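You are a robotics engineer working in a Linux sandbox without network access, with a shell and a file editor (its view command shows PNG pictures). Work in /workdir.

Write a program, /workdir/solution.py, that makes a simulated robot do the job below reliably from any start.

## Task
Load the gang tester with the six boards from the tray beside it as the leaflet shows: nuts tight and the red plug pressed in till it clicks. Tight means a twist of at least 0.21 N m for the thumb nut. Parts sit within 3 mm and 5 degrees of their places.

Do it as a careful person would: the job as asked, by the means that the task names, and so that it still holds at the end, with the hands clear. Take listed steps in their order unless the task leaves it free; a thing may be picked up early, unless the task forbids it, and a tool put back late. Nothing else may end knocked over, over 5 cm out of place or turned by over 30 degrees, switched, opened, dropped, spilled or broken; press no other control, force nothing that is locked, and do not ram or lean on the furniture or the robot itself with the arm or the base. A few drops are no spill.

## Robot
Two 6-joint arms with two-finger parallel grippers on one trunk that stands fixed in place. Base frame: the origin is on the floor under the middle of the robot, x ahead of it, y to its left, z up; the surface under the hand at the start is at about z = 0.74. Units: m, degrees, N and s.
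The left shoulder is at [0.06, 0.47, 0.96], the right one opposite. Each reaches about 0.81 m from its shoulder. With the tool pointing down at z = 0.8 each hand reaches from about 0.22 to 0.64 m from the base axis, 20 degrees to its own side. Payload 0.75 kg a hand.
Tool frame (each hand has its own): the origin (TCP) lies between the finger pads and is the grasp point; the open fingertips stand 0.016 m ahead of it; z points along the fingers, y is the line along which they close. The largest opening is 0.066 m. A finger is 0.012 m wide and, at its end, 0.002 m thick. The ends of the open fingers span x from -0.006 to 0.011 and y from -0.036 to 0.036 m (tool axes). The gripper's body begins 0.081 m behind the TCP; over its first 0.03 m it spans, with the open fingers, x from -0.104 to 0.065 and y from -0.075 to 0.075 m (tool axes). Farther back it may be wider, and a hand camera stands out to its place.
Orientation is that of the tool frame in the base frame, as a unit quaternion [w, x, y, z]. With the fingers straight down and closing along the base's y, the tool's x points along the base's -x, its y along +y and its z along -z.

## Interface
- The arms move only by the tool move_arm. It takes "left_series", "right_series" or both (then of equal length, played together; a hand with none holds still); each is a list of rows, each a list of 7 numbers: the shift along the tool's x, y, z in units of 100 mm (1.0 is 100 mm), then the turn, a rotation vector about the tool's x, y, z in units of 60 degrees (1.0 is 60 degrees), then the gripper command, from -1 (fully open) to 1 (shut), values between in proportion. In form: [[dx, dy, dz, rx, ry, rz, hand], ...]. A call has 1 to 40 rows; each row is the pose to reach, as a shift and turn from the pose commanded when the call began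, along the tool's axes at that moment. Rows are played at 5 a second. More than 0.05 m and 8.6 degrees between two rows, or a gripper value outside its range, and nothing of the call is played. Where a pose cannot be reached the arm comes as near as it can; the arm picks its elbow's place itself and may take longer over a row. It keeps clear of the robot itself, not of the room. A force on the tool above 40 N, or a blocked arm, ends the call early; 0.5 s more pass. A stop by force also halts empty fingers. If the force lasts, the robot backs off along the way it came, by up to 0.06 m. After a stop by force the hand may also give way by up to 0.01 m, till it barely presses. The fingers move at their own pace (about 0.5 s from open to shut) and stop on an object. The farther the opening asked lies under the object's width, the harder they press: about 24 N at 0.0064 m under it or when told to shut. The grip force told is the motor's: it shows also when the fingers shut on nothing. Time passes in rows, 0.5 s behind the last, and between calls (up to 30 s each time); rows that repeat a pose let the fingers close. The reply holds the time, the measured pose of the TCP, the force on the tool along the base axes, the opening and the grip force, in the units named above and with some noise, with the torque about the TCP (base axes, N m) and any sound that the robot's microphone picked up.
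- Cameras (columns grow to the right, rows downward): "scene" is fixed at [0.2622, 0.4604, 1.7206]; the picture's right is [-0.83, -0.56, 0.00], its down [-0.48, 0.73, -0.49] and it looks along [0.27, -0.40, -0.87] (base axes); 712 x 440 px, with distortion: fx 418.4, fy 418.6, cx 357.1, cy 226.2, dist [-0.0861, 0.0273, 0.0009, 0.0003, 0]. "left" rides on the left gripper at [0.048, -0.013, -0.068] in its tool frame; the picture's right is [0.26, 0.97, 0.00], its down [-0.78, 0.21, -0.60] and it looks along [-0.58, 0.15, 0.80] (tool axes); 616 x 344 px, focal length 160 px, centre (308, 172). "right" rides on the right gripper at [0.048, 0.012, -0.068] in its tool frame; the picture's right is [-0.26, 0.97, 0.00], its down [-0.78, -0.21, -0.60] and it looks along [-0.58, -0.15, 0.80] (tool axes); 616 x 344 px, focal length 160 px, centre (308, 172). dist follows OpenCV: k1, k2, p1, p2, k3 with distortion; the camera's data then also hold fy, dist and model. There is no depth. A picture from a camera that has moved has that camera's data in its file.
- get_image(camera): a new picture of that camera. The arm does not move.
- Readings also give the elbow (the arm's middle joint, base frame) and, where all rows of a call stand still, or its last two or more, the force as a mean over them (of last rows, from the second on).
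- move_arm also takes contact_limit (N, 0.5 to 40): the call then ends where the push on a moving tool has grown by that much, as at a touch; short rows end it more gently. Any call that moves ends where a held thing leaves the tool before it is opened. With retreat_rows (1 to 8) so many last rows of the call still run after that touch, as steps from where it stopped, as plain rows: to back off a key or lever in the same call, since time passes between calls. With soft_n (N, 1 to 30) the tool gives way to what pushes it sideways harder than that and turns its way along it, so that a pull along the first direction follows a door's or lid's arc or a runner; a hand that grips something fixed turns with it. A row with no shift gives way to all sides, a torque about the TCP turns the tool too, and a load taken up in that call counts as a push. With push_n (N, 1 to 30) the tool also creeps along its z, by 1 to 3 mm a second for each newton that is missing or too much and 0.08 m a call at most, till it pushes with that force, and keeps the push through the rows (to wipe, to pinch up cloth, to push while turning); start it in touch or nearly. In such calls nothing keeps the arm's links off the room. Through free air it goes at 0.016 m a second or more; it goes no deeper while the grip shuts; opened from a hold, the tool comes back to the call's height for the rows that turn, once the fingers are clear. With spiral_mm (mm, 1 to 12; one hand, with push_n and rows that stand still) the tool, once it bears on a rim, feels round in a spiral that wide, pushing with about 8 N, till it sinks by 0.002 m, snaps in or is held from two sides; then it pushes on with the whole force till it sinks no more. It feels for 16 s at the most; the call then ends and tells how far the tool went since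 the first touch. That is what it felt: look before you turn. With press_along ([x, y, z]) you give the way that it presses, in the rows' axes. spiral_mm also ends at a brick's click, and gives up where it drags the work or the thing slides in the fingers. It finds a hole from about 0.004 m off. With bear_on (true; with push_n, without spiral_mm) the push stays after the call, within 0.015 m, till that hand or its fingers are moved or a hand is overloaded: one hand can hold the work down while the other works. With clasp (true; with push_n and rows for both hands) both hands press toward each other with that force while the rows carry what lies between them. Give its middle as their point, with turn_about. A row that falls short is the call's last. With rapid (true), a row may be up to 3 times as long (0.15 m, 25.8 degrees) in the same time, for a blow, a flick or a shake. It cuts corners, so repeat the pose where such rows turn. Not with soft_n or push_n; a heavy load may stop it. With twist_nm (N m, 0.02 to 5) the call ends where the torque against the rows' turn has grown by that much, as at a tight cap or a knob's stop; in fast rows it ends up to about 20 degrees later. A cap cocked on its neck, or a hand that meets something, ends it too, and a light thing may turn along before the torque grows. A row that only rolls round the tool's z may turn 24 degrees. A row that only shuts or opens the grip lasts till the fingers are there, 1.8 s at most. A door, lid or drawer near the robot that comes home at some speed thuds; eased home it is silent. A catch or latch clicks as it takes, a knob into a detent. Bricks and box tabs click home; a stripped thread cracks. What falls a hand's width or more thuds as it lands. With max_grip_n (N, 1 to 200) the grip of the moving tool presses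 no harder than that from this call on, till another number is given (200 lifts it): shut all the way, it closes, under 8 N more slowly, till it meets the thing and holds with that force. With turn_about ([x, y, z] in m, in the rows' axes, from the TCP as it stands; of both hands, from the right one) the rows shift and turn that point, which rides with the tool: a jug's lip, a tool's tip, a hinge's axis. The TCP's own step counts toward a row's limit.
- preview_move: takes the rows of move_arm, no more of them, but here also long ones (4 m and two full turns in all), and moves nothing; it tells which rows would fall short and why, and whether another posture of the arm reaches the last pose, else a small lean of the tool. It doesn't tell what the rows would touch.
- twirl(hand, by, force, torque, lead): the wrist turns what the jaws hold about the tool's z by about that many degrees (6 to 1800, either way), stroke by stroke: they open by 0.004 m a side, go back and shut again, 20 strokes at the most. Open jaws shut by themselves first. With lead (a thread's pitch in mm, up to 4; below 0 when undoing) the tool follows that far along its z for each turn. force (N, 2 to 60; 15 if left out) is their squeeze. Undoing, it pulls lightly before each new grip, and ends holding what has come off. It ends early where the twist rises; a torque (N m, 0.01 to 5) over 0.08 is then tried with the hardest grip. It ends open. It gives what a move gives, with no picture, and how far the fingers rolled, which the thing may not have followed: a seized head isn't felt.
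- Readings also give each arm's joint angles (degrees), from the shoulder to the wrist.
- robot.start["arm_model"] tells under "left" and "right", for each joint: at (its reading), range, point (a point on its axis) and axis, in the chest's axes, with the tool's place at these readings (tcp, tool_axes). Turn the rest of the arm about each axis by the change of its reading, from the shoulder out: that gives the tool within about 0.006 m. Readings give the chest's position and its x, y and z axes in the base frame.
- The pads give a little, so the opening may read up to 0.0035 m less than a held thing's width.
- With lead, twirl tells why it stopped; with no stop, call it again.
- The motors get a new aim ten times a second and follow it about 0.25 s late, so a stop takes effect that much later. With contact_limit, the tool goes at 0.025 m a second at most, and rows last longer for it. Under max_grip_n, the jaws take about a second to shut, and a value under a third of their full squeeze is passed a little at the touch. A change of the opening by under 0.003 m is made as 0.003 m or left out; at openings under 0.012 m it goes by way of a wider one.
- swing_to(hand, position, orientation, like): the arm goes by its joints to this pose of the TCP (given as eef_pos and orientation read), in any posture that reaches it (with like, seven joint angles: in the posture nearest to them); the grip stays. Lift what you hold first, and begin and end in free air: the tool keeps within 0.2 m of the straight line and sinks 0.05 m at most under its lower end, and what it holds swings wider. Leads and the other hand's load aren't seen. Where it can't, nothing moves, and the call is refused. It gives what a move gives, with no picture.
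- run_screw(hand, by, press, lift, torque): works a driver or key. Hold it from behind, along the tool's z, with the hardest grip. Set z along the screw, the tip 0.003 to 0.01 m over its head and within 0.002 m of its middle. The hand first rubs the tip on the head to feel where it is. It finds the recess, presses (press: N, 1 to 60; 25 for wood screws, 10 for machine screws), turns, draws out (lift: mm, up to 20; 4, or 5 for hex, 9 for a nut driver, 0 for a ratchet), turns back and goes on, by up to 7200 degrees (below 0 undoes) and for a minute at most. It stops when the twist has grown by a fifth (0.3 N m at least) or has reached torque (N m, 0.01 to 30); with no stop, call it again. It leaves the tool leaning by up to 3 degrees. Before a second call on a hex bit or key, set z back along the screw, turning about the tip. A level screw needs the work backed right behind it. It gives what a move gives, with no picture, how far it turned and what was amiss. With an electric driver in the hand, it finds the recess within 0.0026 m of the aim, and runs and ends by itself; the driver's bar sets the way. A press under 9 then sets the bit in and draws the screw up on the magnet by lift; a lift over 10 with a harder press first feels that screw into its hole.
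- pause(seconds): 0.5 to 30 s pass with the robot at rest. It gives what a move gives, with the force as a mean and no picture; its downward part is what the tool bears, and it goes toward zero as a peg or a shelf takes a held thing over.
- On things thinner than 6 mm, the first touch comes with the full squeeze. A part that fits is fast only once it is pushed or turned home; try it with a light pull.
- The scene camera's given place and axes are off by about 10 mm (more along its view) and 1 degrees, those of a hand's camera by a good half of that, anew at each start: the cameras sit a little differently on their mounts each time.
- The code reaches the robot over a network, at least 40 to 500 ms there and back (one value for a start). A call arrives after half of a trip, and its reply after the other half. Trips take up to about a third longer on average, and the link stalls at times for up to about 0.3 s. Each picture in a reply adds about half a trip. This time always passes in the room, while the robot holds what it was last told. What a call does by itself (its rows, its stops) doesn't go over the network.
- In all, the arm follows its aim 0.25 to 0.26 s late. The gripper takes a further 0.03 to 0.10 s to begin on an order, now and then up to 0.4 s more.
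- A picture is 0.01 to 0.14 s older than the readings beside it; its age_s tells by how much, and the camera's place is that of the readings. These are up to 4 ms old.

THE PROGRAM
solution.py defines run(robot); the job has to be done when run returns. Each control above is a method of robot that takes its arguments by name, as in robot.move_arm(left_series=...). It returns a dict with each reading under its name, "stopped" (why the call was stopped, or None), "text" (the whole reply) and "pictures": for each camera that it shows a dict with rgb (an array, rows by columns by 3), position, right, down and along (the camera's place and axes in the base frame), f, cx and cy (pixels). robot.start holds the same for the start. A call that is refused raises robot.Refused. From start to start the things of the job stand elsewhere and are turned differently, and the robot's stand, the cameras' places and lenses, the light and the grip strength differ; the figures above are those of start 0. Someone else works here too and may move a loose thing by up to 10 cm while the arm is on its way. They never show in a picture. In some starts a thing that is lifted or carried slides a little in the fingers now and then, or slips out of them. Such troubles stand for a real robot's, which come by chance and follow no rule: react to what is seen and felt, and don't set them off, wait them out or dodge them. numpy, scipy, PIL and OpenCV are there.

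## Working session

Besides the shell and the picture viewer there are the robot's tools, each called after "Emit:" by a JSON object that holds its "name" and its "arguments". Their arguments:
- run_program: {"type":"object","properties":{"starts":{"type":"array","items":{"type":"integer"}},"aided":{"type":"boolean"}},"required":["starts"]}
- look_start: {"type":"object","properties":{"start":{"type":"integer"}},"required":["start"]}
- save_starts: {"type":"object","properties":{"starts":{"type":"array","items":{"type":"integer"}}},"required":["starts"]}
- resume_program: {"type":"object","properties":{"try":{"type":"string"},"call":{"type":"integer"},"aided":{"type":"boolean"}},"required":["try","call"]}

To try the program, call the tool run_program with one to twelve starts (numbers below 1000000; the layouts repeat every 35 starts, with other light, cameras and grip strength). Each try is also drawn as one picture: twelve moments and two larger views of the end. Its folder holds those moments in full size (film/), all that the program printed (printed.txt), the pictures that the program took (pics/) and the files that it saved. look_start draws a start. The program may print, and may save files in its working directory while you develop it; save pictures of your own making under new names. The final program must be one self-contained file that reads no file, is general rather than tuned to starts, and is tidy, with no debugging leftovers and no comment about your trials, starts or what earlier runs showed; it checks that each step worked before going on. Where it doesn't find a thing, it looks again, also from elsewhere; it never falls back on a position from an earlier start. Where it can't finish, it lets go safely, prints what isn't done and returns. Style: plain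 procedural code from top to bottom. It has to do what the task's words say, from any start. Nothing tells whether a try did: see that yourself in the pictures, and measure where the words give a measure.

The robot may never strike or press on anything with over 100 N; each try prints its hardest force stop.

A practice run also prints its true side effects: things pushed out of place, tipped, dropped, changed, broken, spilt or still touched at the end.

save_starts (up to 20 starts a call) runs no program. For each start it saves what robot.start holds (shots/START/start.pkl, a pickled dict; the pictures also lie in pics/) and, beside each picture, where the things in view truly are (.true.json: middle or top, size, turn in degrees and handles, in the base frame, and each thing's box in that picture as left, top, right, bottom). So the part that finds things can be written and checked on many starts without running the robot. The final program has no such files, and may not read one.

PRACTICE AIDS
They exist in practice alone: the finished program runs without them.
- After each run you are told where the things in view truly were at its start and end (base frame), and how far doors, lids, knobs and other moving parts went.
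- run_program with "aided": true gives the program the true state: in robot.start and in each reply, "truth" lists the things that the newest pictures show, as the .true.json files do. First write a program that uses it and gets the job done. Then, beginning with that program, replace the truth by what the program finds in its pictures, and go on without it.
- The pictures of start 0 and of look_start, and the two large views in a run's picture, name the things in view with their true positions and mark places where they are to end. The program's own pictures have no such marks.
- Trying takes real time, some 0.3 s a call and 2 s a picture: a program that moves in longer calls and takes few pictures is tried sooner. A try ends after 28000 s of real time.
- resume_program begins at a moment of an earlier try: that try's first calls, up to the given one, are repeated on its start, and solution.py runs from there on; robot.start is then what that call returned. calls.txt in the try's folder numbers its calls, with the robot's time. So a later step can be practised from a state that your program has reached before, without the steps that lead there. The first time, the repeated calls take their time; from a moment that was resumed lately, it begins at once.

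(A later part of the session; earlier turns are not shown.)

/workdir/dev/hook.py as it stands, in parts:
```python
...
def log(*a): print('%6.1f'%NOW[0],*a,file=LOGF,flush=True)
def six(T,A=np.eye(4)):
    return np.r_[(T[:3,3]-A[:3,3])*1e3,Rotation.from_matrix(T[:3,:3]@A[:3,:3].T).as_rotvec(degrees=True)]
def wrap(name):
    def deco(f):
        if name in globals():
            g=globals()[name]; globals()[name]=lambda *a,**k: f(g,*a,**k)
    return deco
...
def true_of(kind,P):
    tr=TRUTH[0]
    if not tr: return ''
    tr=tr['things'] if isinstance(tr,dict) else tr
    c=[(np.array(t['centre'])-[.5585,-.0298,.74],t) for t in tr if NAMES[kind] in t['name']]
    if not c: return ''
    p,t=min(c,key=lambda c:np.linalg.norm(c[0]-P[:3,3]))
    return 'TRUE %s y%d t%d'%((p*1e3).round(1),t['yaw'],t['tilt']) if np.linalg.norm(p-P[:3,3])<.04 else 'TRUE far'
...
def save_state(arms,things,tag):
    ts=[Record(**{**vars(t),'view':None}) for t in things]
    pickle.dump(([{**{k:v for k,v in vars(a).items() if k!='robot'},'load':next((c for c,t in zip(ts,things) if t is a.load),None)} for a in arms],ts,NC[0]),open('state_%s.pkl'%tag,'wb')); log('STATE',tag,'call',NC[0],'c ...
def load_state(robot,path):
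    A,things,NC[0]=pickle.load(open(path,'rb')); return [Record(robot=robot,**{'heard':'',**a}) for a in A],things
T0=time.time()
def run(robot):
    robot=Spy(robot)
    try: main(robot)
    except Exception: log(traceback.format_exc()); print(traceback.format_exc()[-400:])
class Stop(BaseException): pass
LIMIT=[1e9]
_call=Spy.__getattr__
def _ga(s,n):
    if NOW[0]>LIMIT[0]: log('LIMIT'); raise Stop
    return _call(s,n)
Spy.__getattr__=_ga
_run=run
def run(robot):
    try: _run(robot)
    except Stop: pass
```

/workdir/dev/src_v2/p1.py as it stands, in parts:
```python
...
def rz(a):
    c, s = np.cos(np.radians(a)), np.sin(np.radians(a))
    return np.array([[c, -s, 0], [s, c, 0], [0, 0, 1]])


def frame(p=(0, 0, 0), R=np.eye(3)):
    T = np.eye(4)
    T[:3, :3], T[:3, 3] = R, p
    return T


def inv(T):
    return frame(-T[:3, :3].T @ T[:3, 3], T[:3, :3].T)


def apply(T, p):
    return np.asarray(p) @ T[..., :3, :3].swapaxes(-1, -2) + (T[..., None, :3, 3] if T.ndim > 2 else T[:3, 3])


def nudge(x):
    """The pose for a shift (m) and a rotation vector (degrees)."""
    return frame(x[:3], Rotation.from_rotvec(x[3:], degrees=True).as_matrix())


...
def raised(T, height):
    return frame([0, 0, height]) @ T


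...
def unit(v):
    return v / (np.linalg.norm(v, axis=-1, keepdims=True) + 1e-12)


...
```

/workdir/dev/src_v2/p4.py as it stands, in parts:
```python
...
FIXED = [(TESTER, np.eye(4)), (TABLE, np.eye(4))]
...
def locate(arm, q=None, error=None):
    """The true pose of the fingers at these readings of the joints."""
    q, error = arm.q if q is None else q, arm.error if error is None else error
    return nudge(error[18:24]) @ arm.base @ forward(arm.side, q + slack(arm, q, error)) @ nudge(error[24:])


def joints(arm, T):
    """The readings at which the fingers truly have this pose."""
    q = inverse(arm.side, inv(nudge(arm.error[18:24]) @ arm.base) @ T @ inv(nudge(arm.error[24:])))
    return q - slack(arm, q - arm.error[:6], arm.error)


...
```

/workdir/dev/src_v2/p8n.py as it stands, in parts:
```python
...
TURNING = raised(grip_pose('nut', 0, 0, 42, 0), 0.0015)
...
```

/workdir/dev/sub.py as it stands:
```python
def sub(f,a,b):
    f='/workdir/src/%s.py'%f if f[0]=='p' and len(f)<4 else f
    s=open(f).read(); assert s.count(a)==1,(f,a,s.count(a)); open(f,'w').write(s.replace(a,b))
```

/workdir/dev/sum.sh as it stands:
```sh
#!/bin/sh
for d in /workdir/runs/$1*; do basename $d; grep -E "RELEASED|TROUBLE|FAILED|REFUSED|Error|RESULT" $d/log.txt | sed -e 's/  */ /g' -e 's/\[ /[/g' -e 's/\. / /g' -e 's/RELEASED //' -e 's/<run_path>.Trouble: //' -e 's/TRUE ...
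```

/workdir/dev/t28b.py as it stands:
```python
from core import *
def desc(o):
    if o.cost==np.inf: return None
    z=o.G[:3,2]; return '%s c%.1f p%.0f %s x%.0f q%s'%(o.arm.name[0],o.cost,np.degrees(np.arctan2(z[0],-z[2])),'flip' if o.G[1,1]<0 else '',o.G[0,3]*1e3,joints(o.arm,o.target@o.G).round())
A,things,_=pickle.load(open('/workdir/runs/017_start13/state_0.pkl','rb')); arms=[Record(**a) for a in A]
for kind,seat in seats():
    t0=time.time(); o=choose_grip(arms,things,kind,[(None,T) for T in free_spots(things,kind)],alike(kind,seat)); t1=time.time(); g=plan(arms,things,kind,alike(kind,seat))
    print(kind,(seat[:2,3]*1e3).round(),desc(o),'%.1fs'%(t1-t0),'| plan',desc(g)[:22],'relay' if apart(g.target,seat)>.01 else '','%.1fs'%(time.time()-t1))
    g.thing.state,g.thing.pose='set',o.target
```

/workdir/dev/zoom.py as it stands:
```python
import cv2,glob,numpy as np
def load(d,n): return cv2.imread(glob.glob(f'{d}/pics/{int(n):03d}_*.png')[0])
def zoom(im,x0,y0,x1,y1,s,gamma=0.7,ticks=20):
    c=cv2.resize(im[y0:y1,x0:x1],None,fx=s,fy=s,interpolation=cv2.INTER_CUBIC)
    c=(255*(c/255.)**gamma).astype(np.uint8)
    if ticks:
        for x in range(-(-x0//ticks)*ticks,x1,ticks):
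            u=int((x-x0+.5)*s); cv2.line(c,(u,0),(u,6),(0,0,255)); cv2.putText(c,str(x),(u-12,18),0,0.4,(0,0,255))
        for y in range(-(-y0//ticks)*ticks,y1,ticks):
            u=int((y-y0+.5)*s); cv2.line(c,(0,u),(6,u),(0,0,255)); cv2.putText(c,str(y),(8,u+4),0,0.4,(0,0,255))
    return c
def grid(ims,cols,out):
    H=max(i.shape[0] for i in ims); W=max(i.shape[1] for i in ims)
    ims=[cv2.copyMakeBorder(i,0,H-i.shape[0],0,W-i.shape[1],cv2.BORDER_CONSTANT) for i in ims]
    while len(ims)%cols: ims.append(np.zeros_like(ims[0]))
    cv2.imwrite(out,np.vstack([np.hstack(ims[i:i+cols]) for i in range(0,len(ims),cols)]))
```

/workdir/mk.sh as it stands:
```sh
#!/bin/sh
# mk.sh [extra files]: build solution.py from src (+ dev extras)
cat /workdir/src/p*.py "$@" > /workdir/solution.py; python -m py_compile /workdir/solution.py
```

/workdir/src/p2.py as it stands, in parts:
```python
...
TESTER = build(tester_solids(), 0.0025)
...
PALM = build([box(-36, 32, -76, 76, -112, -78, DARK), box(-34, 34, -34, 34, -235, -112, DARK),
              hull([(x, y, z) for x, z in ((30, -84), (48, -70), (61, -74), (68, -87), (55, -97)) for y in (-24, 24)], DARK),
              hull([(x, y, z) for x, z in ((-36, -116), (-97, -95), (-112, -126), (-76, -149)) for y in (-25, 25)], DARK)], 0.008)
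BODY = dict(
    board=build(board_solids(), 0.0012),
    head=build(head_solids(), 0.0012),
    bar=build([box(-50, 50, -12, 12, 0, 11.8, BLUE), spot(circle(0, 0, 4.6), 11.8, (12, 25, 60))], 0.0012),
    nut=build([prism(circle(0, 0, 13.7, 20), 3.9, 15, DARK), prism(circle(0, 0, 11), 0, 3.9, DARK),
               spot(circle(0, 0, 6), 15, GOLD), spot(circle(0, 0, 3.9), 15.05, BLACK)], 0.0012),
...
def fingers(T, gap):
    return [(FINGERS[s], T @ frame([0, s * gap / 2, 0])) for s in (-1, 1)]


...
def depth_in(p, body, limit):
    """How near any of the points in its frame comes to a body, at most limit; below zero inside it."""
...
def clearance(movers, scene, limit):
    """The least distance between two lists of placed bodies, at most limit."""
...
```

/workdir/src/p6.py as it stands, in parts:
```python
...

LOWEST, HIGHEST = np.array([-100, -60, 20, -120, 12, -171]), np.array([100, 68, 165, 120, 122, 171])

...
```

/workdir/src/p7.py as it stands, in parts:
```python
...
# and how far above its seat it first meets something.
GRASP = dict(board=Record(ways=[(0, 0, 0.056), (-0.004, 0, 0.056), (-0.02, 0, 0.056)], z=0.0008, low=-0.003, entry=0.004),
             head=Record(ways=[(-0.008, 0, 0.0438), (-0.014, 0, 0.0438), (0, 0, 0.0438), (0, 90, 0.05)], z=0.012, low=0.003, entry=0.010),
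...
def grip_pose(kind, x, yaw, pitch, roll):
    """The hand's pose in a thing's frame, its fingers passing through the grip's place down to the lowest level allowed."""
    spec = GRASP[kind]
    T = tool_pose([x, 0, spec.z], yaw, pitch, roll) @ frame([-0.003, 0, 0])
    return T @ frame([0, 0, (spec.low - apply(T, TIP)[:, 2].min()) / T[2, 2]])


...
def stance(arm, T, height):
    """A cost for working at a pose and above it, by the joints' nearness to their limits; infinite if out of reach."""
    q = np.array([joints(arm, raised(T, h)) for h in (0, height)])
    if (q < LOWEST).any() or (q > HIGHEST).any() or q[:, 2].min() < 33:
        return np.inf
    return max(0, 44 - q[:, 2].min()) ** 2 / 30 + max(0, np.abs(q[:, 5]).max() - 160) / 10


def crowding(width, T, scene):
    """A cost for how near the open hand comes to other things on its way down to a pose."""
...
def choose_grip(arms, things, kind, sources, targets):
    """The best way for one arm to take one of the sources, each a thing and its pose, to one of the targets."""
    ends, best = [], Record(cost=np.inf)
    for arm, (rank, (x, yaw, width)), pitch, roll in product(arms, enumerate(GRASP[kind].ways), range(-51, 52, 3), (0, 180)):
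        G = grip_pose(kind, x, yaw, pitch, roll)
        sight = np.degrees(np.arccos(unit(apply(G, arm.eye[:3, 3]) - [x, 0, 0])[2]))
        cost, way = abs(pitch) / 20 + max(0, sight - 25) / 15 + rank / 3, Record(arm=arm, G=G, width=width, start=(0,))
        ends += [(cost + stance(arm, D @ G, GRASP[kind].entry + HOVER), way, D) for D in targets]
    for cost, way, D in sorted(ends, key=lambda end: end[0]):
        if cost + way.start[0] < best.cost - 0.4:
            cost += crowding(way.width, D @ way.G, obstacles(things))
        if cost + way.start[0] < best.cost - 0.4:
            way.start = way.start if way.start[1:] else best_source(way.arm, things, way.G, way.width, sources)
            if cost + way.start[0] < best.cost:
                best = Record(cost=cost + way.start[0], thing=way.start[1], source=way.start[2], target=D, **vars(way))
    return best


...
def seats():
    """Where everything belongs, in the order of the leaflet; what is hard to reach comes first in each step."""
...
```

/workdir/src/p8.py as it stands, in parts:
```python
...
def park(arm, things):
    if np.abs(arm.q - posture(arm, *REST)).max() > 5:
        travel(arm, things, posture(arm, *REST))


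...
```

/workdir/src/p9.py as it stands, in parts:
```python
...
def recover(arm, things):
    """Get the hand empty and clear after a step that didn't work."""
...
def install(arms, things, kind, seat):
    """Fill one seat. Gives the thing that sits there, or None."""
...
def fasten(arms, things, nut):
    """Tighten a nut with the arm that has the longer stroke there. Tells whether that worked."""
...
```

```bash
cd /workdir; cat > dev/t52.py <<'E'
from core import *
for st in ('017_start13',):
  A,things,_=pickle.load(open(f'/workdir/runs/{st}/state_0.pkl','rb')); arms=[Record(**a) for a in A]
  S=seats()
  for k,ai in ((3,1),(0,0)):
   sc=FIXED+[(BODY['board'],S[j][1]) for j in range(k)]
   D=S[k][1]; arm=arms[ai]
   for x in (-0.004,-0.008,-0.012,-0.016):
    for roll in (0,180):
     for p in (42,45,48,51,54):
        G=grip_pose('board',x,0,p if roll==0 else p,roll); T=D@G
        q=joints(arm,T); q2=joints(arm,raised(T,.013))
        sight = np.degrees(np.arccos(unit(apply(G, arm.eye[:3, 3]) - [x, 0, 0])[2]))
        c=crowding(.056,T,sc); s=stance(arm,T,.013)
        if c+s<np.inf: print(k,x,roll,p,q.round(),'fing %.1f palm %.1f'%(1e3*clearance(fingers(T,.066),sc,.02),1e3*clearance([(PALM,T)],sc,.02)), 'sight %.0f stance %.1f crowd %.1f'%(sight,s,c))
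E
python dev/t52.py; python - <<'E'
import pickle
d=pickle.load(open('/workdir/shots/0/start.pkl','rb')); print([ (j['at'],j['range']) for j in d['arm_model']['right']['joints']] if 'joints' in d['arm_model']['right'] else d['arm_model']['right'])
E
```

```text
3 -0.008 0 51 [ 49.  67.  39. -54.  48.  77.] fing 3.4 palm 9.2 sight 79 stance 0.9 crowd 1.2
3 -0.012 0 48 [ 49.  68.  37. -49.  50.  72.] fing 2.0 palm 12.4 sight 76 stance 1.6 crowd 1.5
3 -0.012 0 51 [ 49.  66.  41. -54.  48.  78.] fing 1.5 palm 7.8 sight 79 stance 0.3 crowd 1.6
0 -0.004 0 42 [ 45.  67.  36. -37.  53.  64.] fing 6.2 palm 13.7 sight 68 stance 2.4 crowd 0.5
0 -0.004 0 45 [ 46.  65.  41. -42.  49.  69.] fing 5.7 palm 14.1 sight 71 stance 0.4 crowd 0.6
0 -0.004 0 48 [ 46.  64.  44. -48.  47.  75.] fing 5.2 palm 12.3 sight 74 stance 0.0 crowd 0.7
0 -0.004 0 51 [ 47.  63.  48. -54.  45.  81.] fing 4.6 palm 14.2 sight 77 stance 0.0 crowd 0.8
0 -0.004 0 54 [ 47.  63.  50. -61.  44.  88.] fing 4.1 palm 8.8 sight 79 stance 0.0 crowd 1.0
0 -0.004 180 42 [  45.   65.   39.  -37.   50. -115.] fing 6.7 palm 12.7 sight 17 stance 0.7 crowd 0.0
0 -0.004 180 45 [  45.   64.   44.  -43.   47. -109.] fing 6.2 palm 8.4 sight 20 stance 0.0 crowd 0.9
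0 -0.008 0 42 [ 45.  65.  38. -37.  52.  65.] fing 5.1 palm 14.8 sight 68 stance 1.2 crowd 0.7
0 -0.008 0 45 [ 46.  64.  43. -43.  49.  70.] fing 4.5 palm 15.9 sight 71 stance 0.1 crowd 0.9
0 -0.008 0 48 [ 46.  63.  46. -49.  46.  76.] fing 4.0 palm 15.6 sight 74 stance 0.0 crowd 1.0
0 -0.008 0 51 [ 47.  62.  49. -55.  45.  82.] fing 3.4 palm 14.2 sight 77 stance 0.0 crowd 1.2
0 -0.008 0 54 [ 48.  62.  52. -61.  44.  89.] fing 2.7 palm 10.8 sight 79 stance 0.0 crowd 1.3
0 -0.008 180 42 [  45.   64.   41.  -38.   50. -114.] fing 5.9 palm 13.9 sight 17 stance 0.2 crowd 0.5
0 -0.008 180 45 [  46.   63.   45.  -44.   47. -108.] fing 5.4 palm 8.6 sight 20 stance 0.0 crowd 0.8
0 -0.012 0 42 [ 45.  64.  40. -38.  51.  66.] fing 2.7 palm 20.0 sight 68 stance 0.5 crowd 1.3
0 -0.012 0 45 [ 46.  63.  44. -44.  48.  72.] fing 2.3 palm 20.0 sight 71 stance 0.0 crowd 1.4
0 -0.012 0 48 [ 47.  62.  48. -49.  46.  77.] fing 2.0 palm 20.0 sight 74 stance 0.0 crowd 1.5
0 -0.012 0 51 [ 47.  61.  51. -56.  45.  84.] fing 1.5 palm 16.1 sight 77 stance 0.0 crowd 1.6
0 -0.012 0 54 [ 48.  61.  53. -62.  44.  90.] fing 1.0 palm 10.4 sight 79 stance 0.0 crowd 1.8
0 -0.012 180 42 [  45.   63.   43.  -39.   49. -113.] fing 4.0 palm 14.1 sight 17 stance 0.0 crowd 1.0
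0 -0.012 180 45 [  46.   62.   47.  -44.   46. -107.] fing 3.7 palm 8.5 sight 20 stance 0.0 crowd 1.1
0 -0.016 0 42 [ 46.  63.  42. -39.  51.  67.] fing 0.6 palm 20.0 sight 68 stance 0.1 crowd 1.9
0 -0.016 180 42 [  46.   62.   45.  -39.   48. -112.] fing 2.2 palm 14.0 sight 17 stance 0.0 crowd 1.5
0 -0.016 180 45 [  46.   61.   49.  -45.   46. -106.] fing 2.0 palm 8.7 sight 20 stance 0.0 crowd 1.5
{'at': [61.04, 19.32, 0.0, 65.26, 0.07, 96.33, 60.73], 'range': [[-175.0, 175.0], [-104.0, 70.0], [0.0, 0.0], [2.0, 178.0], [-175.0, 175.0], [-105.0, 126.0], [-175.0, 175.0]], 'point': [[0.06, -0.47, -0.0481], [0.06, -0.47, 0.0], [0.06, -0.47, 0.0], [0.1353, -0.334, 0.2634], [0.2317, -0.1598, 0.2823], [0.2799, -0.0727, 0.2918], [0.279, -0.0741, 0.187]], 'axis': [[0.0, 0.0, 1.0], [-0.8749, 0.4842, 0.0], [0.0, 0.0, 0.0], [-0.8749, 0.4842, 0.0], [0.4821, 0.871, 0.0945], [-0.875, 0.4841, 0.0012], [-0.0087, -0.0132, -0.9999]], 'slides': [False, False, False, False, False, False, False], 'tcp': [0.2782, -0.0753, 0.0921], 'tool_axes': [[-1.0, -0.0047, 0.008], [-0.0048, 0.9999, -0.0132], [-0.0079, -0.0132, -0.9999]]}
```

```bash
cd /workdir; python - <<'E'
import json,glob
for n in range(25):
    out=[]
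    seen=set()
    for f in glob.glob(f'shots/{n}/pics/*.true.json'):
        for t in json.load(open(f))['things']:
            if t['name'] not in seen and not any(k in t['name'] for k in('board','head','bar','nut')):
                seen.add(t['name']); out.append((t['name'],t.get('centre') or t.get('top'),t.get('yaw')))
    if n<6 or out: print(n,out)
E
python - <<'E'
import pickle,glob,sys
sys.path.insert(0,'/workdir/dev')
import os; os.chdir('/workdir')
from core import *
for f in sorted(glob.glob('/workdir/runs/01[5-7]*/state_0.pkl')):
    A,things,_=pickle.load(open(f,'rb')); arms=[Record(**a) for a in A]
    print(f[14:26],[((inv(nudge(a.error[18:24])@a.base)[:3,3])*1e3).round() for a in arms],[a.error[21:24].round(1) for a in arms])
E
```

```text
0 []
1 []
2 []
3 []
4 []
5 []
015_start13/ [array([558., -29., 738.]), array([556., -28., 741.])] [array([-0. , -0.2, -0.2]), array([ 0.1, -0.1, -0.1])]
015_start2/s [array([552., -33., 738.]), array([554., -31., 740.])] [array([-0.3, -0.1,  0.1]), array([0. , 0.2, 0.1])]
015_start4/s [array([561., -23., 737.]), array([555., -29., 740.])] [array([-0.1,  0.1, -0.6]), array([0.2, 0.6, 0.1])]
015_start9/s [array([555., -23., 739.]), array([561., -32., 742.])] [array([ 0.2,  0.2, -0.4]), array([-0. ,  0.1,  0.1])]
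017_start13/ [array([560., -30., 738.]), array([557., -28., 740.])] [array([ 0. , -0.1, -0.1]), array([ 0. , -0.1, -0.1])]
017_start2/s [array([554., -33., 737.]), array([553., -31., 741.])] [array([-0.2, -0. ,  0. ]), array([-0. ,  0.2,  0.1])]
017_start9/s [array([556., -24., 738.]), array([561., -32., 741.])] [array([ 0.2,  0.2, -0.3]), array([-0.1,  0.1,  0. ])]
```

```bash
cd /workdir; cat > dev/t52.py <<'E'
from core import *
for st in ('017_start13',):
  A,things,_=pickle.load(open(f'/workdir/runs/{st}/state_0.pkl','rb')); arms=[Record(**a) for a in A]
  S=seats()
  for k,ai in ((3,1),(3,0)):
   sc=FIXED+[(BODY['board'],S[j][1]) for j in range(k)]
   D=S[k][1]; arm=arms[ai]
   for x in (-0.008,-0.012,-0.016):
    for roll in (180,):
     for p in (42,44,46,48):
        G=grip_pose('board',x,0,p if roll==0 else p,roll); T=D@G
        q=joints(arm,T); q2=joints(arm,raised(T,.013))
        c=crowding(.056,T,sc); s=stance(arm,T,.013)
        P=apply(T,PALM.skin); d=[depth_in(p[None],TESTER,.03) for p in P]; i=np.argmin(d)
        print(k,arm.name,x,roll,p,q.round(1),'fing %.1f palm %.1f'%(1e3*clearance(fingers(T,.066),sc,.02),1e3*clearance([(PALM,T)],sc,.02)), 'stance %.1f crowd %.1f'%(s,c),(PALM.skin[i]*1e3).round(),(P[i]*1e3).round())
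E
python dev/t52.py
```

```text
3 right -0.008 180 42 [  47.5   72.6   24.3  -37.2   57.5 -119.6] fing 5.9 palm 8.7 stance inf crowd 0.8 [-15.  76. -78.] [-19. -76. 115.]
3 right -0.008 180 44 [  47.9   70.5   29.6  -40.8   54.2 -115.7] fing 5.6 palm 4.9 stance inf crowd 1.8 [-97. -25. -95.] [-92.  25.  68.]
3 right -0.008 180 46 [  48.3   69.    33.5  -44.5   51.8 -112. ] fing 5.3 palm 0.8 stance inf crowd inf [-97. -25. -95.] [-93.  25.  63.]
3 right -0.008 180 48 [  48.7   68.    36.6  -48.3   49.8 -108.1] fing 4.9 palm -3.4 stance inf crowd inf [-97. -25. -95.] [-93.  25.  58.]
3 right -0.012 180 42 [  47.8   70.7   28.2  -38.1   56.  -118. ] fing 4.0 palm 8.8 stance inf crowd 1.0 [-97. -25. -95.] [-95.  25.  73.]
3 right -0.012 180 44 [  48.2   69.    32.5  -41.6   53.2 -114.3] fing 3.8 palm 5.0 stance inf crowd 1.7 [-97. -25. -95.] [-96.  25.  68.]
3 right -0.012 180 46 [  48.6   67.8   35.9  -45.3   51.  -110.6] fing 3.6 palm 0.7 stance 2.2 crowd inf [-97. -25. -95.] [-97.  25.  63.]
3 right -0.012 180 48 [  49.    66.9   38.8  -49.    49.3 -106.8] fing 3.4 palm -3.4 stance 0.9 crowd inf [-97. -25. -95.] [-97.  25.  58.]
3 right -0.016 180 42 [  48.1   69.1   31.4  -38.9   54.9 -116.5] fing 2.2 palm 8.7 stance inf crowd 1.5 [-97. -25. -95.] [-99.  25.  73.]
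3 right -0.016 180 44 [  48.5   67.7   35.1  -42.4   52.4 -112.9] fing 2.1 palm 4.8 stance 2.6 crowd 1.8 [-97. -25. -95.] [-100.   25.   68.]
3 right -0.016 180 46 [  48.9   66.7   38.2  -46.    50.4 -109.3] fing 2.0 palm 0.8 stance 1.1 crowd inf [-97. -25. -95.] [-101.   25.   63.]
3 right -0.016 180 48 [  49.3   65.9   40.8  -49.8   48.8 -105.6] fing 1.9 palm -3.4 stance 0.3 crowd inf [-97. -25. -95.] [-101.   25.   58.]
3 left -0.008 180 42 [  50.3   78.8   11.5  -33.9   64.9 -119.8] fing 5.9 palm 8.7 stance inf crowd 0.8 [-15.  76. -78.] [-19. -76. 115.]
3 left -0.008 180 44 [  50.7   79.3   11.5  -36.1   63.8 -118.3] fing 5.6 palm 4.9 stance inf crowd 1.8 [-97. -25. -95.] [-92.  25.  68.]
3 left -0.008 180 46 [  51.1   79.7   11.5  -38.3   62.7 -116.8] fing 5.3 palm 0.8 stance inf crowd inf [-97. -25. -95.] [-93.  25.  63.]
3 left -0.008 180 48 [  51.4   80.2   11.5  -40.7   61.6 -115.1] fing 4.9 palm -3.4 stance inf crowd inf [-97. -25. -95.] [-93.  25.  58.]
3 left -0.012 180 42 [  50.6   78.8   11.5  -34.    65.1 -119.6] fing 4.0 palm 8.8 stance inf crowd 1.0 [-97. -25. -95.] [-95.  25.  73.]
3 left -0.012 180 44 [  51.    79.3   11.5  -36.2   63.9 -118.1] fing 3.8 palm 5.0 stance inf crowd 1.7 [-97. -25. -95.] [-96.  25.  68.]
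3 left -0.012 180 46 [  51.3   79.7   11.5  -38.4   62.8 -116.5] fing 3.6 palm 0.7 stance inf crowd inf [-97. -25. -95.] [-97.  25.  63.]
3 left -0.012 180 48 [  51.7   80.2   11.5  -40.8   61.8 -114.9] fing 3.4 palm -3.4 stance inf crowd inf [-97. -25. -95.] [-97.  25.  58.]
3 left -0.016 180 42 [  50.8   78.8   11.5  -34.1   65.3 -119.3] fing 2.2 palm 8.7 stance inf crowd 1.5 [-97. -25. -95.] [-99.  25.  73.]
3 left -0.016 180 44 [  51.2   79.3   11.5  -36.3   64.1 -117.8] fing 2.1 palm 4.8 stance inf crowd 1.8 [-97. -25. -95.] [-100.   25.   68.]
3 left -0.016 180 46 [  51.6   79.7   11.5  -38.5   63.  -116.3] fing 2.0 palm 0.8 stance inf crowd inf [-97. -25. -95.] [-101.   25.   63.]
3 left -0.016 180 48 [  52.    80.2   11.5  -40.9   62.  -114.6] fing 1.9 palm -3.4 stance inf crowd inf [-97. -25. -95.] [-101.   25.   58.]
```

```bash
cd /workdir; python - <<'E'
import sys; sys.path.insert(0,'dev')
from sub import sub
sub('p7',"(-0.004, 0, 0.056), (-0.02, 0, 0.056)]","(-0.004, 0, 0.056), (-0.009, 0, 0.056)]")
sub('p7',"range(-51, 52, 3)","range(-54, 55, 3)")
sub('p6',"np.array([100, 68, 165","np.array([100, 69, 165")
sub('p7',"""q[:, 2].min() < 33:
        return np.inf
    return max(0, 44 - q[:, 2].min()) ** 2 / 30 + max(0, np.abs(q[:, 5]).max() - 160) / 10""",
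"""q[:, 2].min() < 32:
        return np.inf
    return max(0, 44 - q[:, 2].min()) ** 2 / 30 + max(0, q[:, 1].max() - 66) + max(0, np.abs(q[:, 5]).max() - 160) / 10""")
open('src/p9.py','a').write('''

def run(robot):
    arms, things, steps = [], [], seats()
    try:
        arms, things = prepare(robot)
        while steps:
            kind, seat = steps[0]
            thing = install(arms, things, kind, seat)
            if thing is None or (kind == 'nut' and not fasten(arms, things, thing)):
                break
            steps.pop(0)
    except (Trouble, robot.Refused) as trouble:
        print(trouble)
    for arm in arms:
        with suppress(Trouble, robot.Refused):
            if arm.load:
                recover(arm, things)
            arm.grip = -1.0
            park(arm, things)
    for kind, seat in steps:
        print(f'not done: the {kind} at x = {seat[0, 3]:.3f}, y = {seat[1, 3]:.3f} of the tester')
    if not steps:
        print('done: boards, heads and bars seated, nuts tight, plug clicked in')
''')
h=open('dev/hook.py').read()
h=h.replace("T0=time.time()\n","""T0=time.time()
job=run
SEAT=[0]
@wrap('install')
def _(g,arms,things,kind,seat):
    k=[i for i,(a,b) in enumerate(seats()) if np.allclose(b,seat)][0]
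    if k==0: log([(t.kind,six(t.pose)[[0,1,2,5]].round().tolist()) for t in things])
    save_state(arms,things,k); r=g(arms,things,kind,seat)
    if r is None: log('FAILED',k)
    return r
@wrap('gauge')
def _(g,arm,things,nut):
    z=nut.pose[2,3]; g(arm,things,nut); log('  gauge %.1f -> %.1f'%(z*1e3,nut.pose[2,3]*1e3),true_of('nut',nut.pose))
@wrap('swing')
def _(g,arm,centre,first,last,push=0):
    g(arm,centre,first,last,push)
    if first>last and first-last<70: log('  swing %.0f>%.0f gap %.1f Tz %.2f'%(first,last,arm.gap*1e3,arm.torque[2]),'F',arm.force,'err',six(locate(arm),frame(centre,rz(last))@TURNING)[:3])
@wrap('tighten')
def _(g,arm,things,nut):
    r=g(arm,things,nut); log('RESULT tighten',arm.name,r,'%.1f'%(nut.pose[2,3]*1e3)); return r
@wrap('press_home')
def _(g,arm):
    r=g(arm); log('RESULT press',r,arm.heard,'F',arm.force); return r
def main(robot): job(robot)
def resume(path,first):
    global prepare,seats,ALL
    prepare=lambda robot: load_state(robot,path)
    ALL=seats; calls=[0]
    def some():
        calls[0]+=1; return ALL()[first:] if calls[0]==1 else ALL()
    seats=some
""")
open('dev/hook.py','w').write(h)
E
./mk.sh dev/hook.py && python dev/t28b.py | head -6
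```

```text
board [66. 82.] l c4.4 p42 flip x-18 q[  45.   65.   39.  -37.   50. -115.] 0.6s | plan l c2.6 p6 flip x-4 q[  relay 1.8s
board [-66.   0.] r c3.0 p-15  x7 q[  50.   58.   45.  -14.   68. -126.] 2.8s | plan l c2.7 p-6  x4 q[  59. relay 4.0s
board [-66.  82.] l c2.6 p-9  x1 q[  46.   58.   44.   -6.   72. -131.] 2.8s | plan l c2.7 p-9  x1 q[  46.  0.5s
board [66.  0.] r c11.6 p51  x-22 q[ 49.  67.  39. -54.  48.  77.] 0.2s | plan l c3.5 p-3  x4 q[ 57.  relay 1.3s
board [ 66. -82.] r c3.2 p30 flip x-14 q[  39.   59.   47.  -25.   52. -130.] 1.2s | plan l c3.6 p-3  x4 q[ 57.  relay 2.7s
board [-66. -82.] r c2.6 p-6  x0 q[  42.   49.   61.   -6.   65. -137.] 5.5s | plan l c3.7 p-3  x4 q[57. 5 relay 7.2s
```

Emit:
{"name": "run_program", "arguments": {"starts": [0,5,7], "aided": true}}

```text
start 0: the program ran to its end; ended at 1408 s after 770 calls; force stops 0; side effects: none; picture: runs/025_start0/film.png
truly, at the start (base frame, m): untested board middle [0.573, 0.393, 0.777], turned -93.0 degrees; probe head middle [0.438, -0.267, 0.751], turned -77.0 degrees; untested board middle [0.569, 0.319, 0.777], turned -93.0 degrees; probe head middle [0.351, -0.228, 0.751], turned -109.0 degrees; untested board middle [0.565, 0.245, 0.777], turned -93.0 degrees; probe head middle [0.463, -0.356, 0.751], turned -58.0 degrees; untested board middle [0.469, 0.398, 0.777], turned -93.0 degrees; probe head middle [0.553, -0.271, 0.751], turned -86.0 degrees; untested board middle [0.465, 0.325, 0.777], turned -93.0 degrees; probe head middle [0.547, -0.351, 0.751], turned -85.0 degrees; untested board middle [0.462, 0.251, 0.777], turned -93.0 degrees; probe head middle [0.558, -0.436, 0.751], turned -94.0 degrees; clamp bar middle [0.653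, -0.271, 0.746], turned -92.0 degrees; clamp bar middle [0.644, -0.328, 0.746], turned -95.0 degrees; clamp bar middle [0.656, -0.388, 0.746], turned -92.0 degrees; thumb nut middle [0.636, -0.476, 0.747], turned -94.0 degrees
truly, at the end (base frame, m): untested board middle [0.491, -0.113, 0.797], turned 90.0 degrees; probe head middle [0.591, -0.112, 0.809], turned -90.0 degrees; untested board middle [0.493, -0.029, 0.797], turned 90.0 degrees; probe head middle [0.525, -0.03, 0.809], turned 89.0 degrees; untested board middle [0.623, -0.112, 0.797], turned -90.0 degrees; probe head middle [0.591, 0.052, 0.809], turned -90.0 degrees; untested board middle [0.624, -0.03, 0.797], turned -90.0 degrees; probe head middle [0.591, -0.03, 0.809], turned -90.0 degrees; untested board middle [0.624, 0.052, 0.797], turned -90.0 degrees; probe head middle [0.526, 0.052, 0.809], turned 90.0 degrees; untested board middle [0.493, 0.051, 0.797], turned 90.0 degrees; probe head middle [0.525, -0.112, 0.809], turned 90.0 degrees; clamp bar middle [0.558, -0.113, 0.822], turned -90.0 degrees; clamp bar middle [0.559, -0.029, 0.822], turned -90.0 degrees; clamp bar middle [0.559, 0.051, 0.822], turned 90.0 degrees; thumb nut middle [0.558, -0.03, 0.843], turned 3.0 degrees
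stopped in row 3 (right hand): the held thing left the tool; the commanded pose is now the measured one
something is in the way of a nut
something is in the way of a nut
something is in the way of a nut
something is in the way of a nut
something is in the way of a nut
something is in the way of a nut
something is in the way of a nut
not done: the nut at x = 0.000, y = 0.000 of the tester
not done: the nut at x = 0.000, y = 0.082 of the tester
not done: the nut at x = 0.000, y = -0.082 of the tester
not done: the plug at x = -0.060, y = -0.149 of the tester

start 5: the program ran to its end; ended at 384 s after 155 calls; force stops 0; side effects: none; picture: runs/025_start5/film.png
truly, at the start (base frame, m): untested board middle [0.529, 0.38, 0.777], turned -89.0 degrees; probe head middle [0.352, -0.21, 0.751], turned -58.0 degrees; untested board middle [0.531, 0.306, 0.777], turned -89.0 degrees; probe head middle [0.433, -0.316, 0.751], turned -62.0 degrees; untested board middle [0.532, 0.232, 0.777], turned -89.0 degrees; probe head middle [0.456, -0.409, 0.751], turned -70.0 degrees; untested board middle [0.425, 0.378, 0.777], turned -89.0 degrees; probe head middle [0.532, -0.258, 0.751], turned -76.0 degrees; untested board middle [0.427, 0.304, 0.777], turned -89.0 degrees; probe head middle [0.513, -0.33, 0.751], turned -89.0 degrees; untested board middle [0.428, 0.23, 0.777], turned -89.0 degrees; probe head middle [0.536, -0.419, 0.751], turned -91.0 degrees; clamp bar middle [0.651, -0.26, 0.746], turned -99.0 degrees; clamp bar middle [0.68, -0.317, 0.746], turned -78.0 degrees; clamp bar middle [0.72, -0.378, 0.746], turned -99.0 degrees; thumb nut middle [0.58, -0.323, 0.747], turned -81.0 degrees
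truly, at the end (base frame, m): untested board middle [0.492, 0.052, 0.797], turned 90.0 degrees; probe head middle [0.352, -0.21, 0.751], turned -58.0 degrees; untested board middle [0.492, -0.03, 0.797], turned 90.0 degrees; probe head middle [0.433, -0.316, 0.751], turned -62.0 degrees; untested board middle [0.532, 0.232, 0.777], turned -89.0 degrees; probe head middle [0.456, -0.409, 0.751], turned -70.0 degrees; untested board middle [0.425, 0.378, 0.777], turned -89.0 degrees; probe head middle [0.532, -0.258, 0.751], turned -76.0 degrees; untested board middle [0.624, 0.051, 0.797], turned -90.0 degrees; probe head middle [0.513, -0.33, 0.751], turned -89.0 degrees; untested board middle [0.428, 0.23, 0.777], turned -89.0 degrees; probe head middle [0.536, -0.419, 0.751], turned -91.0 degrees; clamp bar middle [0.651, -0.26, 0.746], turned -99.0 degrees; clamp bar middle [0.68, -0.317, 0.746], turned -78.0 degrees; clamp bar middle [0.72, -0.378, 0.746], turned -99.0 degrees; thumb nut middle [0.58, -0.323, 0.747], turned -81.0 degrees
not done: the board at x = 0.066, y = 0.000 of the tester
not done: the board at x = 0.066, y = -0.082 of the tester
not done: the board at x = -0.066, y = -0.082 of the tester
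not done: the head at x = 0.033, y = 0.000 of the tester
not done: the head at x = -0.033, y = 0.000 of the tester
not done: the head at x = 0.033, y = 0.082 of the tester
not done: the head at x = -0.033, y = 0.082 of the tester
not done: the head at x = 0.033, y = -0.082 of the tester
not done: the head at x = -0.033, y = -0.082 of the tester
not done: the bar at x = 0.000, y = 0.000 of the tester
not done: the bar at x = 0.000, y = 0.082 of the tester
not done: the bar at x = 0.000, y = -0.082 of the tester
not done: the nut at x = 0.000, y = 0.000 of the tester
not done: the nut at x = 0.000, y = 0.082 of the tester
not done: the nut at x = 0.000, y = -0.082 of the tester
not done: the plug at x = -0.060, y = -0.149 of the tester

start 7: the program ran to its end; ended at 1527 s after 841 calls; force stops 2, the hardest at 40 N; side effects: none; picture: runs/025_start7/film.png
truly, at the start (base frame, m): untested board middle [0.467, 0.399, 0.777], turned -65.0 degrees; probe head middle [0.466, -0.261, 0.751], turned -66.0 degrees; untested board middle [0.498, 0.332, 0.777], turned -65.0 degrees; probe head middle [0.35, -0.327, 0.751], turned -87.0 degrees; untested board middle [0.529, 0.265, 0.777], turned -65.0 degrees; probe head middle [0.447, -0.334, 0.751], turned -88.0 degrees; untested board middle [0.373, 0.355, 0.777], turned -65.0 degrees; probe head middle [0.543, -0.254, 0.751], turned -75.0 degrees; untested board middle [0.404, 0.288, 0.777], turned -65.0 degrees; probe head middle [0.562, -0.344, 0.751], turned -90.0 degrees; untested board middle [0.435, 0.222, 0.777], turned -65.0 degrees; probe head middle [0.493, -0.433, 0.751], turned -85.0 degrees; clamp bar middle [0.712, -0.277, 0.746], turned -89.0 degrees; clamp bar middle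 [0.683, -0.32, 0.746], turned -91.0 degrees; clamp bar middle [0.656, -0.378, 0.746], turned -90.0 degrees; thumb nut middle [0.574, -0.434, 0.747], turned -89.0 degrees
truly, at the end (base frame, m): untested board middle [0.625, -0.029, 0.797], turned -90.0 degrees; probe head middle [0.591, 0.052, 0.809], turned -90.0 degrees; untested board middle [0.492, -0.03, 0.797], turned 90.0 degrees; probe head middle [0.525, -0.112, 0.809], turned 90.0 degrees; untested board middle [0.493, 0.051, 0.797], turned 90.0 degrees; probe head middle [0.525, 0.052, 0.809], turned 90.0 degrees; untested board middle [0.624, -0.112, 0.797], turned -90.0 degrees; probe head middle [0.591, -0.112, 0.809], turned -90.0 degrees; untested board middle [0.624, 0.051, 0.797], turned -90.0 degrees; probe head middle [0.591, -0.03, 0.809], turned -90.0 degrees; untested board middle [0.492, -0.112, 0.797], turned 90.0 degrees; probe head middle [0.525, -0.03, 0.809], turned 90.0 degrees; clamp bar middle [0.557, -0.112, 0.822], turned -90.0 degrees; clamp bar middle [0.558, 0.052, 0.822], turned -90.0 degrees; clamp bar middle [0.558, -0.03, 0.822], turned -90.0 degrees; thumb nut middle [0.558, -0.03, 0.843], turned -82.0 degrees
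the fingers do not get down beside a board
a board is not where it was
a nut does not go in
stopped in row 3 (right hand): the force on the tool passed its limit at 40 N (the readings are from after the stop); the commanded pose is now the measured one
stopped in row 3 (right hand): the force on the tool passed its limit at 40 N (the readings are from after the stop); the commanded pose is now the measured one
something is in the way of a nut
something is in the way of a nut
something is in the way of a nut
something is in the way of a nut
something is in the way of a nut
something is in the way of a nut
not done: the nut at x = 0.000, y = 0.000 of the tester
not done: the nut at x = 0.000, y = 0.082 of the tester
not done: the nut at x = 0.000, y = -0.082 of the tester
not done: the plug at x = -0.060, y = -0.149 of the tester
```

```bash
cd /workdir; dev/sum.sh 025_start0 | head -40; grep -n "PLAN nut" runs/025_start0/log.txt | head -3; grep -n -A12 "STATE 3" runs/025_start5/log.txt | cut -c1-150
```

```text
025_start0
 132.1 board 0.92/559 [-1.9 -2.4 -0.6 -0.3 -0.4 -0.1] up -0.2 [-212.5 26.8 5 ] y180 t0
 165.9 board 0.95/366 [0.4 -0.4 0.4 -0.2 0.1 0.1] up 0.6 [65.5 81.8 57 ] y-90 t0
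 201.8 board 0.94/551 [1.4 0.3 -0.1 0.3 0.1 -0.3] up 0.1 [-208.5 28.8 5 ] y60 t0
 235.0 board 0.91/358 [0.8 0.7 0.3 -0 -0.3 0 ] up 0.5 [-65.5 0.8 57 ] y90 t0
 273.8 board 0.93/384 [1 -0.7 0.6 0.6 -0.6 -0.1] up 1.2 [-65.5 80.8 57 ] y90 t0
 304.4 board 0.90/549 [-1.3 -0.4 -0.7 0.1 0.3 -0.8] up -0.4 [-210.5 27.8 5 ] y-1 t0
 352.2 board 0.96/272 [0.2 0 -0.5 0 -0.2 -0.3] up -0.3 [65.5 -0.2 57 ] y-90 t0
 391.1 board 0.93/562 [-0.1 -0.5 -0.4 0.4 0 -0.1] up -0.1 [-209.5 28.8 5 ] y0 t0
 436.5 board 0.90/395 [-0.5 -0.1 0.3 -0.2 -0.3 0 ] up 0.5 [64.5 -82.2 57 ] y-90 t0
 479.4 board 0.93/509 [0.1 -1.3 -0.7 -0 -0.2 0.2] up -0.6 [-210.5 28.8 5 ] y-90 t0
 523.0 board 0.91/404 [-0.4 -0.6 0 -0.2 -0.3 0.3] up 0.4 [-67.5 -83.2 57 ] y90 t0
 552.6 head 0.85/519 [-0.6 0.2 0.2 1.3 0.6 0.5] up 1.0 [31.5 -0.2 69 ] y-90 t0
 591.7 head 0.89/538 [0.7 0.2 0.5 0.1 -0.3 0.2] up 0.7 [-32.5 -0.2 69 ] y90 t0
 626.0 head 0.90/639 [1 -0.7 1 0.1 -0.3 0 ] up 1.1 [-209.5 28.8 11 ] y180 t0
 677.2 head 0.90/543 [-0.2 0.1 0.4 -1.1 0.6 0 ] up 1.1 [32.5 81.8 69 ] y-90 t0
 720.0 head 0.98/636 [1.1 2.3 0.7 -0.4 -0.2 -0.1] up 0.9 [-208.5 32.8 11 ] y-90 t0
 770.6 head 0.92/498 [0.6 -0.4 -0.4 -0.7 -0.1 0.3] up -0.0 [-32.5 81.8 69 ] y90 t0
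 806.2 head 0.89/564 [-0.1 -0.1 0.3 0.1 0.4 0 ] up 0.5 [32.5 -82.2 69 ] y-90 t0
 844.4 head 0.93/558 [0.3 -0.3 -0.3 0.3 -0.8 0.2] up 0.2 [-33.5 -82.2 69 ] y90 t0
 877.1 bar 0.97/206 [1.1 0.8 0.5 0.9 0.9 0.1] up 1.5 [0.5 0.8 82 ] y-90 t0
 918.1 bar 1.00/230 [0.4 0.5 0.4 0.2 0.9 0.2] up 0.7 [-209.5 29.8 6 ] y0 t0
 971.3 bar 0.96/210 [0.6 -1 0.9 -0.5 -0.4 0.4] up 1.4 [0.5 80.8 82 ] y90 t0
1014.8 bar 0.99/213 [-0.3 -0.9 -0.2 0.9 -1.2 0.1] up 1.1 [-0.5 -83.2 82 ] y-90 t0
1064.9 TROUBLE stopped in row 3 (right hand): the held thing left the tool; the commanded pose is now the meas
1093.4 TROUBLE something is in the way of a nut
1114.0 nut 0.91/149 [-208.5 33.1 -90.1 -1.9 2.9 70.2] up -89.3 far
1139.5 TROUBLE something is in the way of a nut
1160.0 nut 0.91/148 [-208.6 31.5 -90.4 -0.5 1.9 70 ] up -90.0 far
1185.3 TROUBLE something is in the way of a nut
1205.8 nut 0.89/146 [-206.5 31.2 -91.2 1.1 3.5 69.9] up -90.4 far
1231.0 TROUBLE something is in the way of a nut
1252.0 nut 0.91/150 [-207.1 32.8 -90.5 -0.7 4 69.8] up -89.6 far
1279.1 TROUBLE something is in the way of a nut
1300.4 nut 0.90/146 [-207.7 31.3 -90.4 0.2 2.5 70 ] up -89.9 far
1327.1 TROUBLE something is in the way of a nut
1348.3 nut 0.91/150 [-208.8 32.1 -90.4 -1.1 2.1 70.3] up -89.8 far
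1375.1 TROUBLE something is in the way of a nut
1396.7 nut 0.89/148 [-208.5 31.8 -90.3 -0.7 2 70.2] up -89.8 far
1396.7 FAILED 15
441:1014.8 PLAN nut r c1.6 p-30  from [  79. -446.    4.  100.] to [   0.    0.   96. -160.] call 531 cpu 0.8
466:1067.7 PLAN nut r c1.8 p-30  from [  19. -469.    3.   60.] to [   0.    0.   96. -160.] call 565 cpu 0.7
489:1114.0 PLAN nut r c1.5 p-30  from [-208.   33.    5.  -90.] to [   0.    0.   96. -160.] call 593 cpu 0.7
103: 307.2 STATE 3 call 129 cpu 83 real 302
104- 307.2 PLAN board None call 129 cpu 0.3
105- 312.4   travel l [-96. 140. 265.] err [-0.3  1.1 -0.4 -0.  -0.   0.1] q [  46.   16.   87.  -20.   46. -154.] cpu 0.1
106- 312.4   look 34 call 132 True [-0.1 -0.2 -0.5]
107- 312.4   update board3 head6 bar3 nut3 plug1  new [] gone ['plug'] cpu 5.6
108- 312.4 PLAN board None call 132 cpu 0.2
109- 321.2   travel l [-96. 140. 265.] err [-0.3  0.5 -0.1  0.  -0.1 -0. ] q [  46.   16.   87.  -20.   46. -154.] cpu 0.0
110- 321.2   look 35 call 135 True [ 0.1  0.1 -0.2]
111- 321.2   update board3 head6 bar3 nut3 plug1  new [] gone [] cpu 5.4
112- 321.2 PLAN board None call 135 cpu 0.3
113- 329.9   travel l [-96. 140. 264.] err [-0.6 -0.4 -0.2  0.1  0.1 -0.4] q [  46.   16.   87.  -20.   47. -155.] cpu 0.0
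114- 329.9   look 36 call 138 True [0. 0. 0.]
115- 329.9   update board3 head6 bar3 nut3 plug1  new [] gone [] cpu 5.7
```

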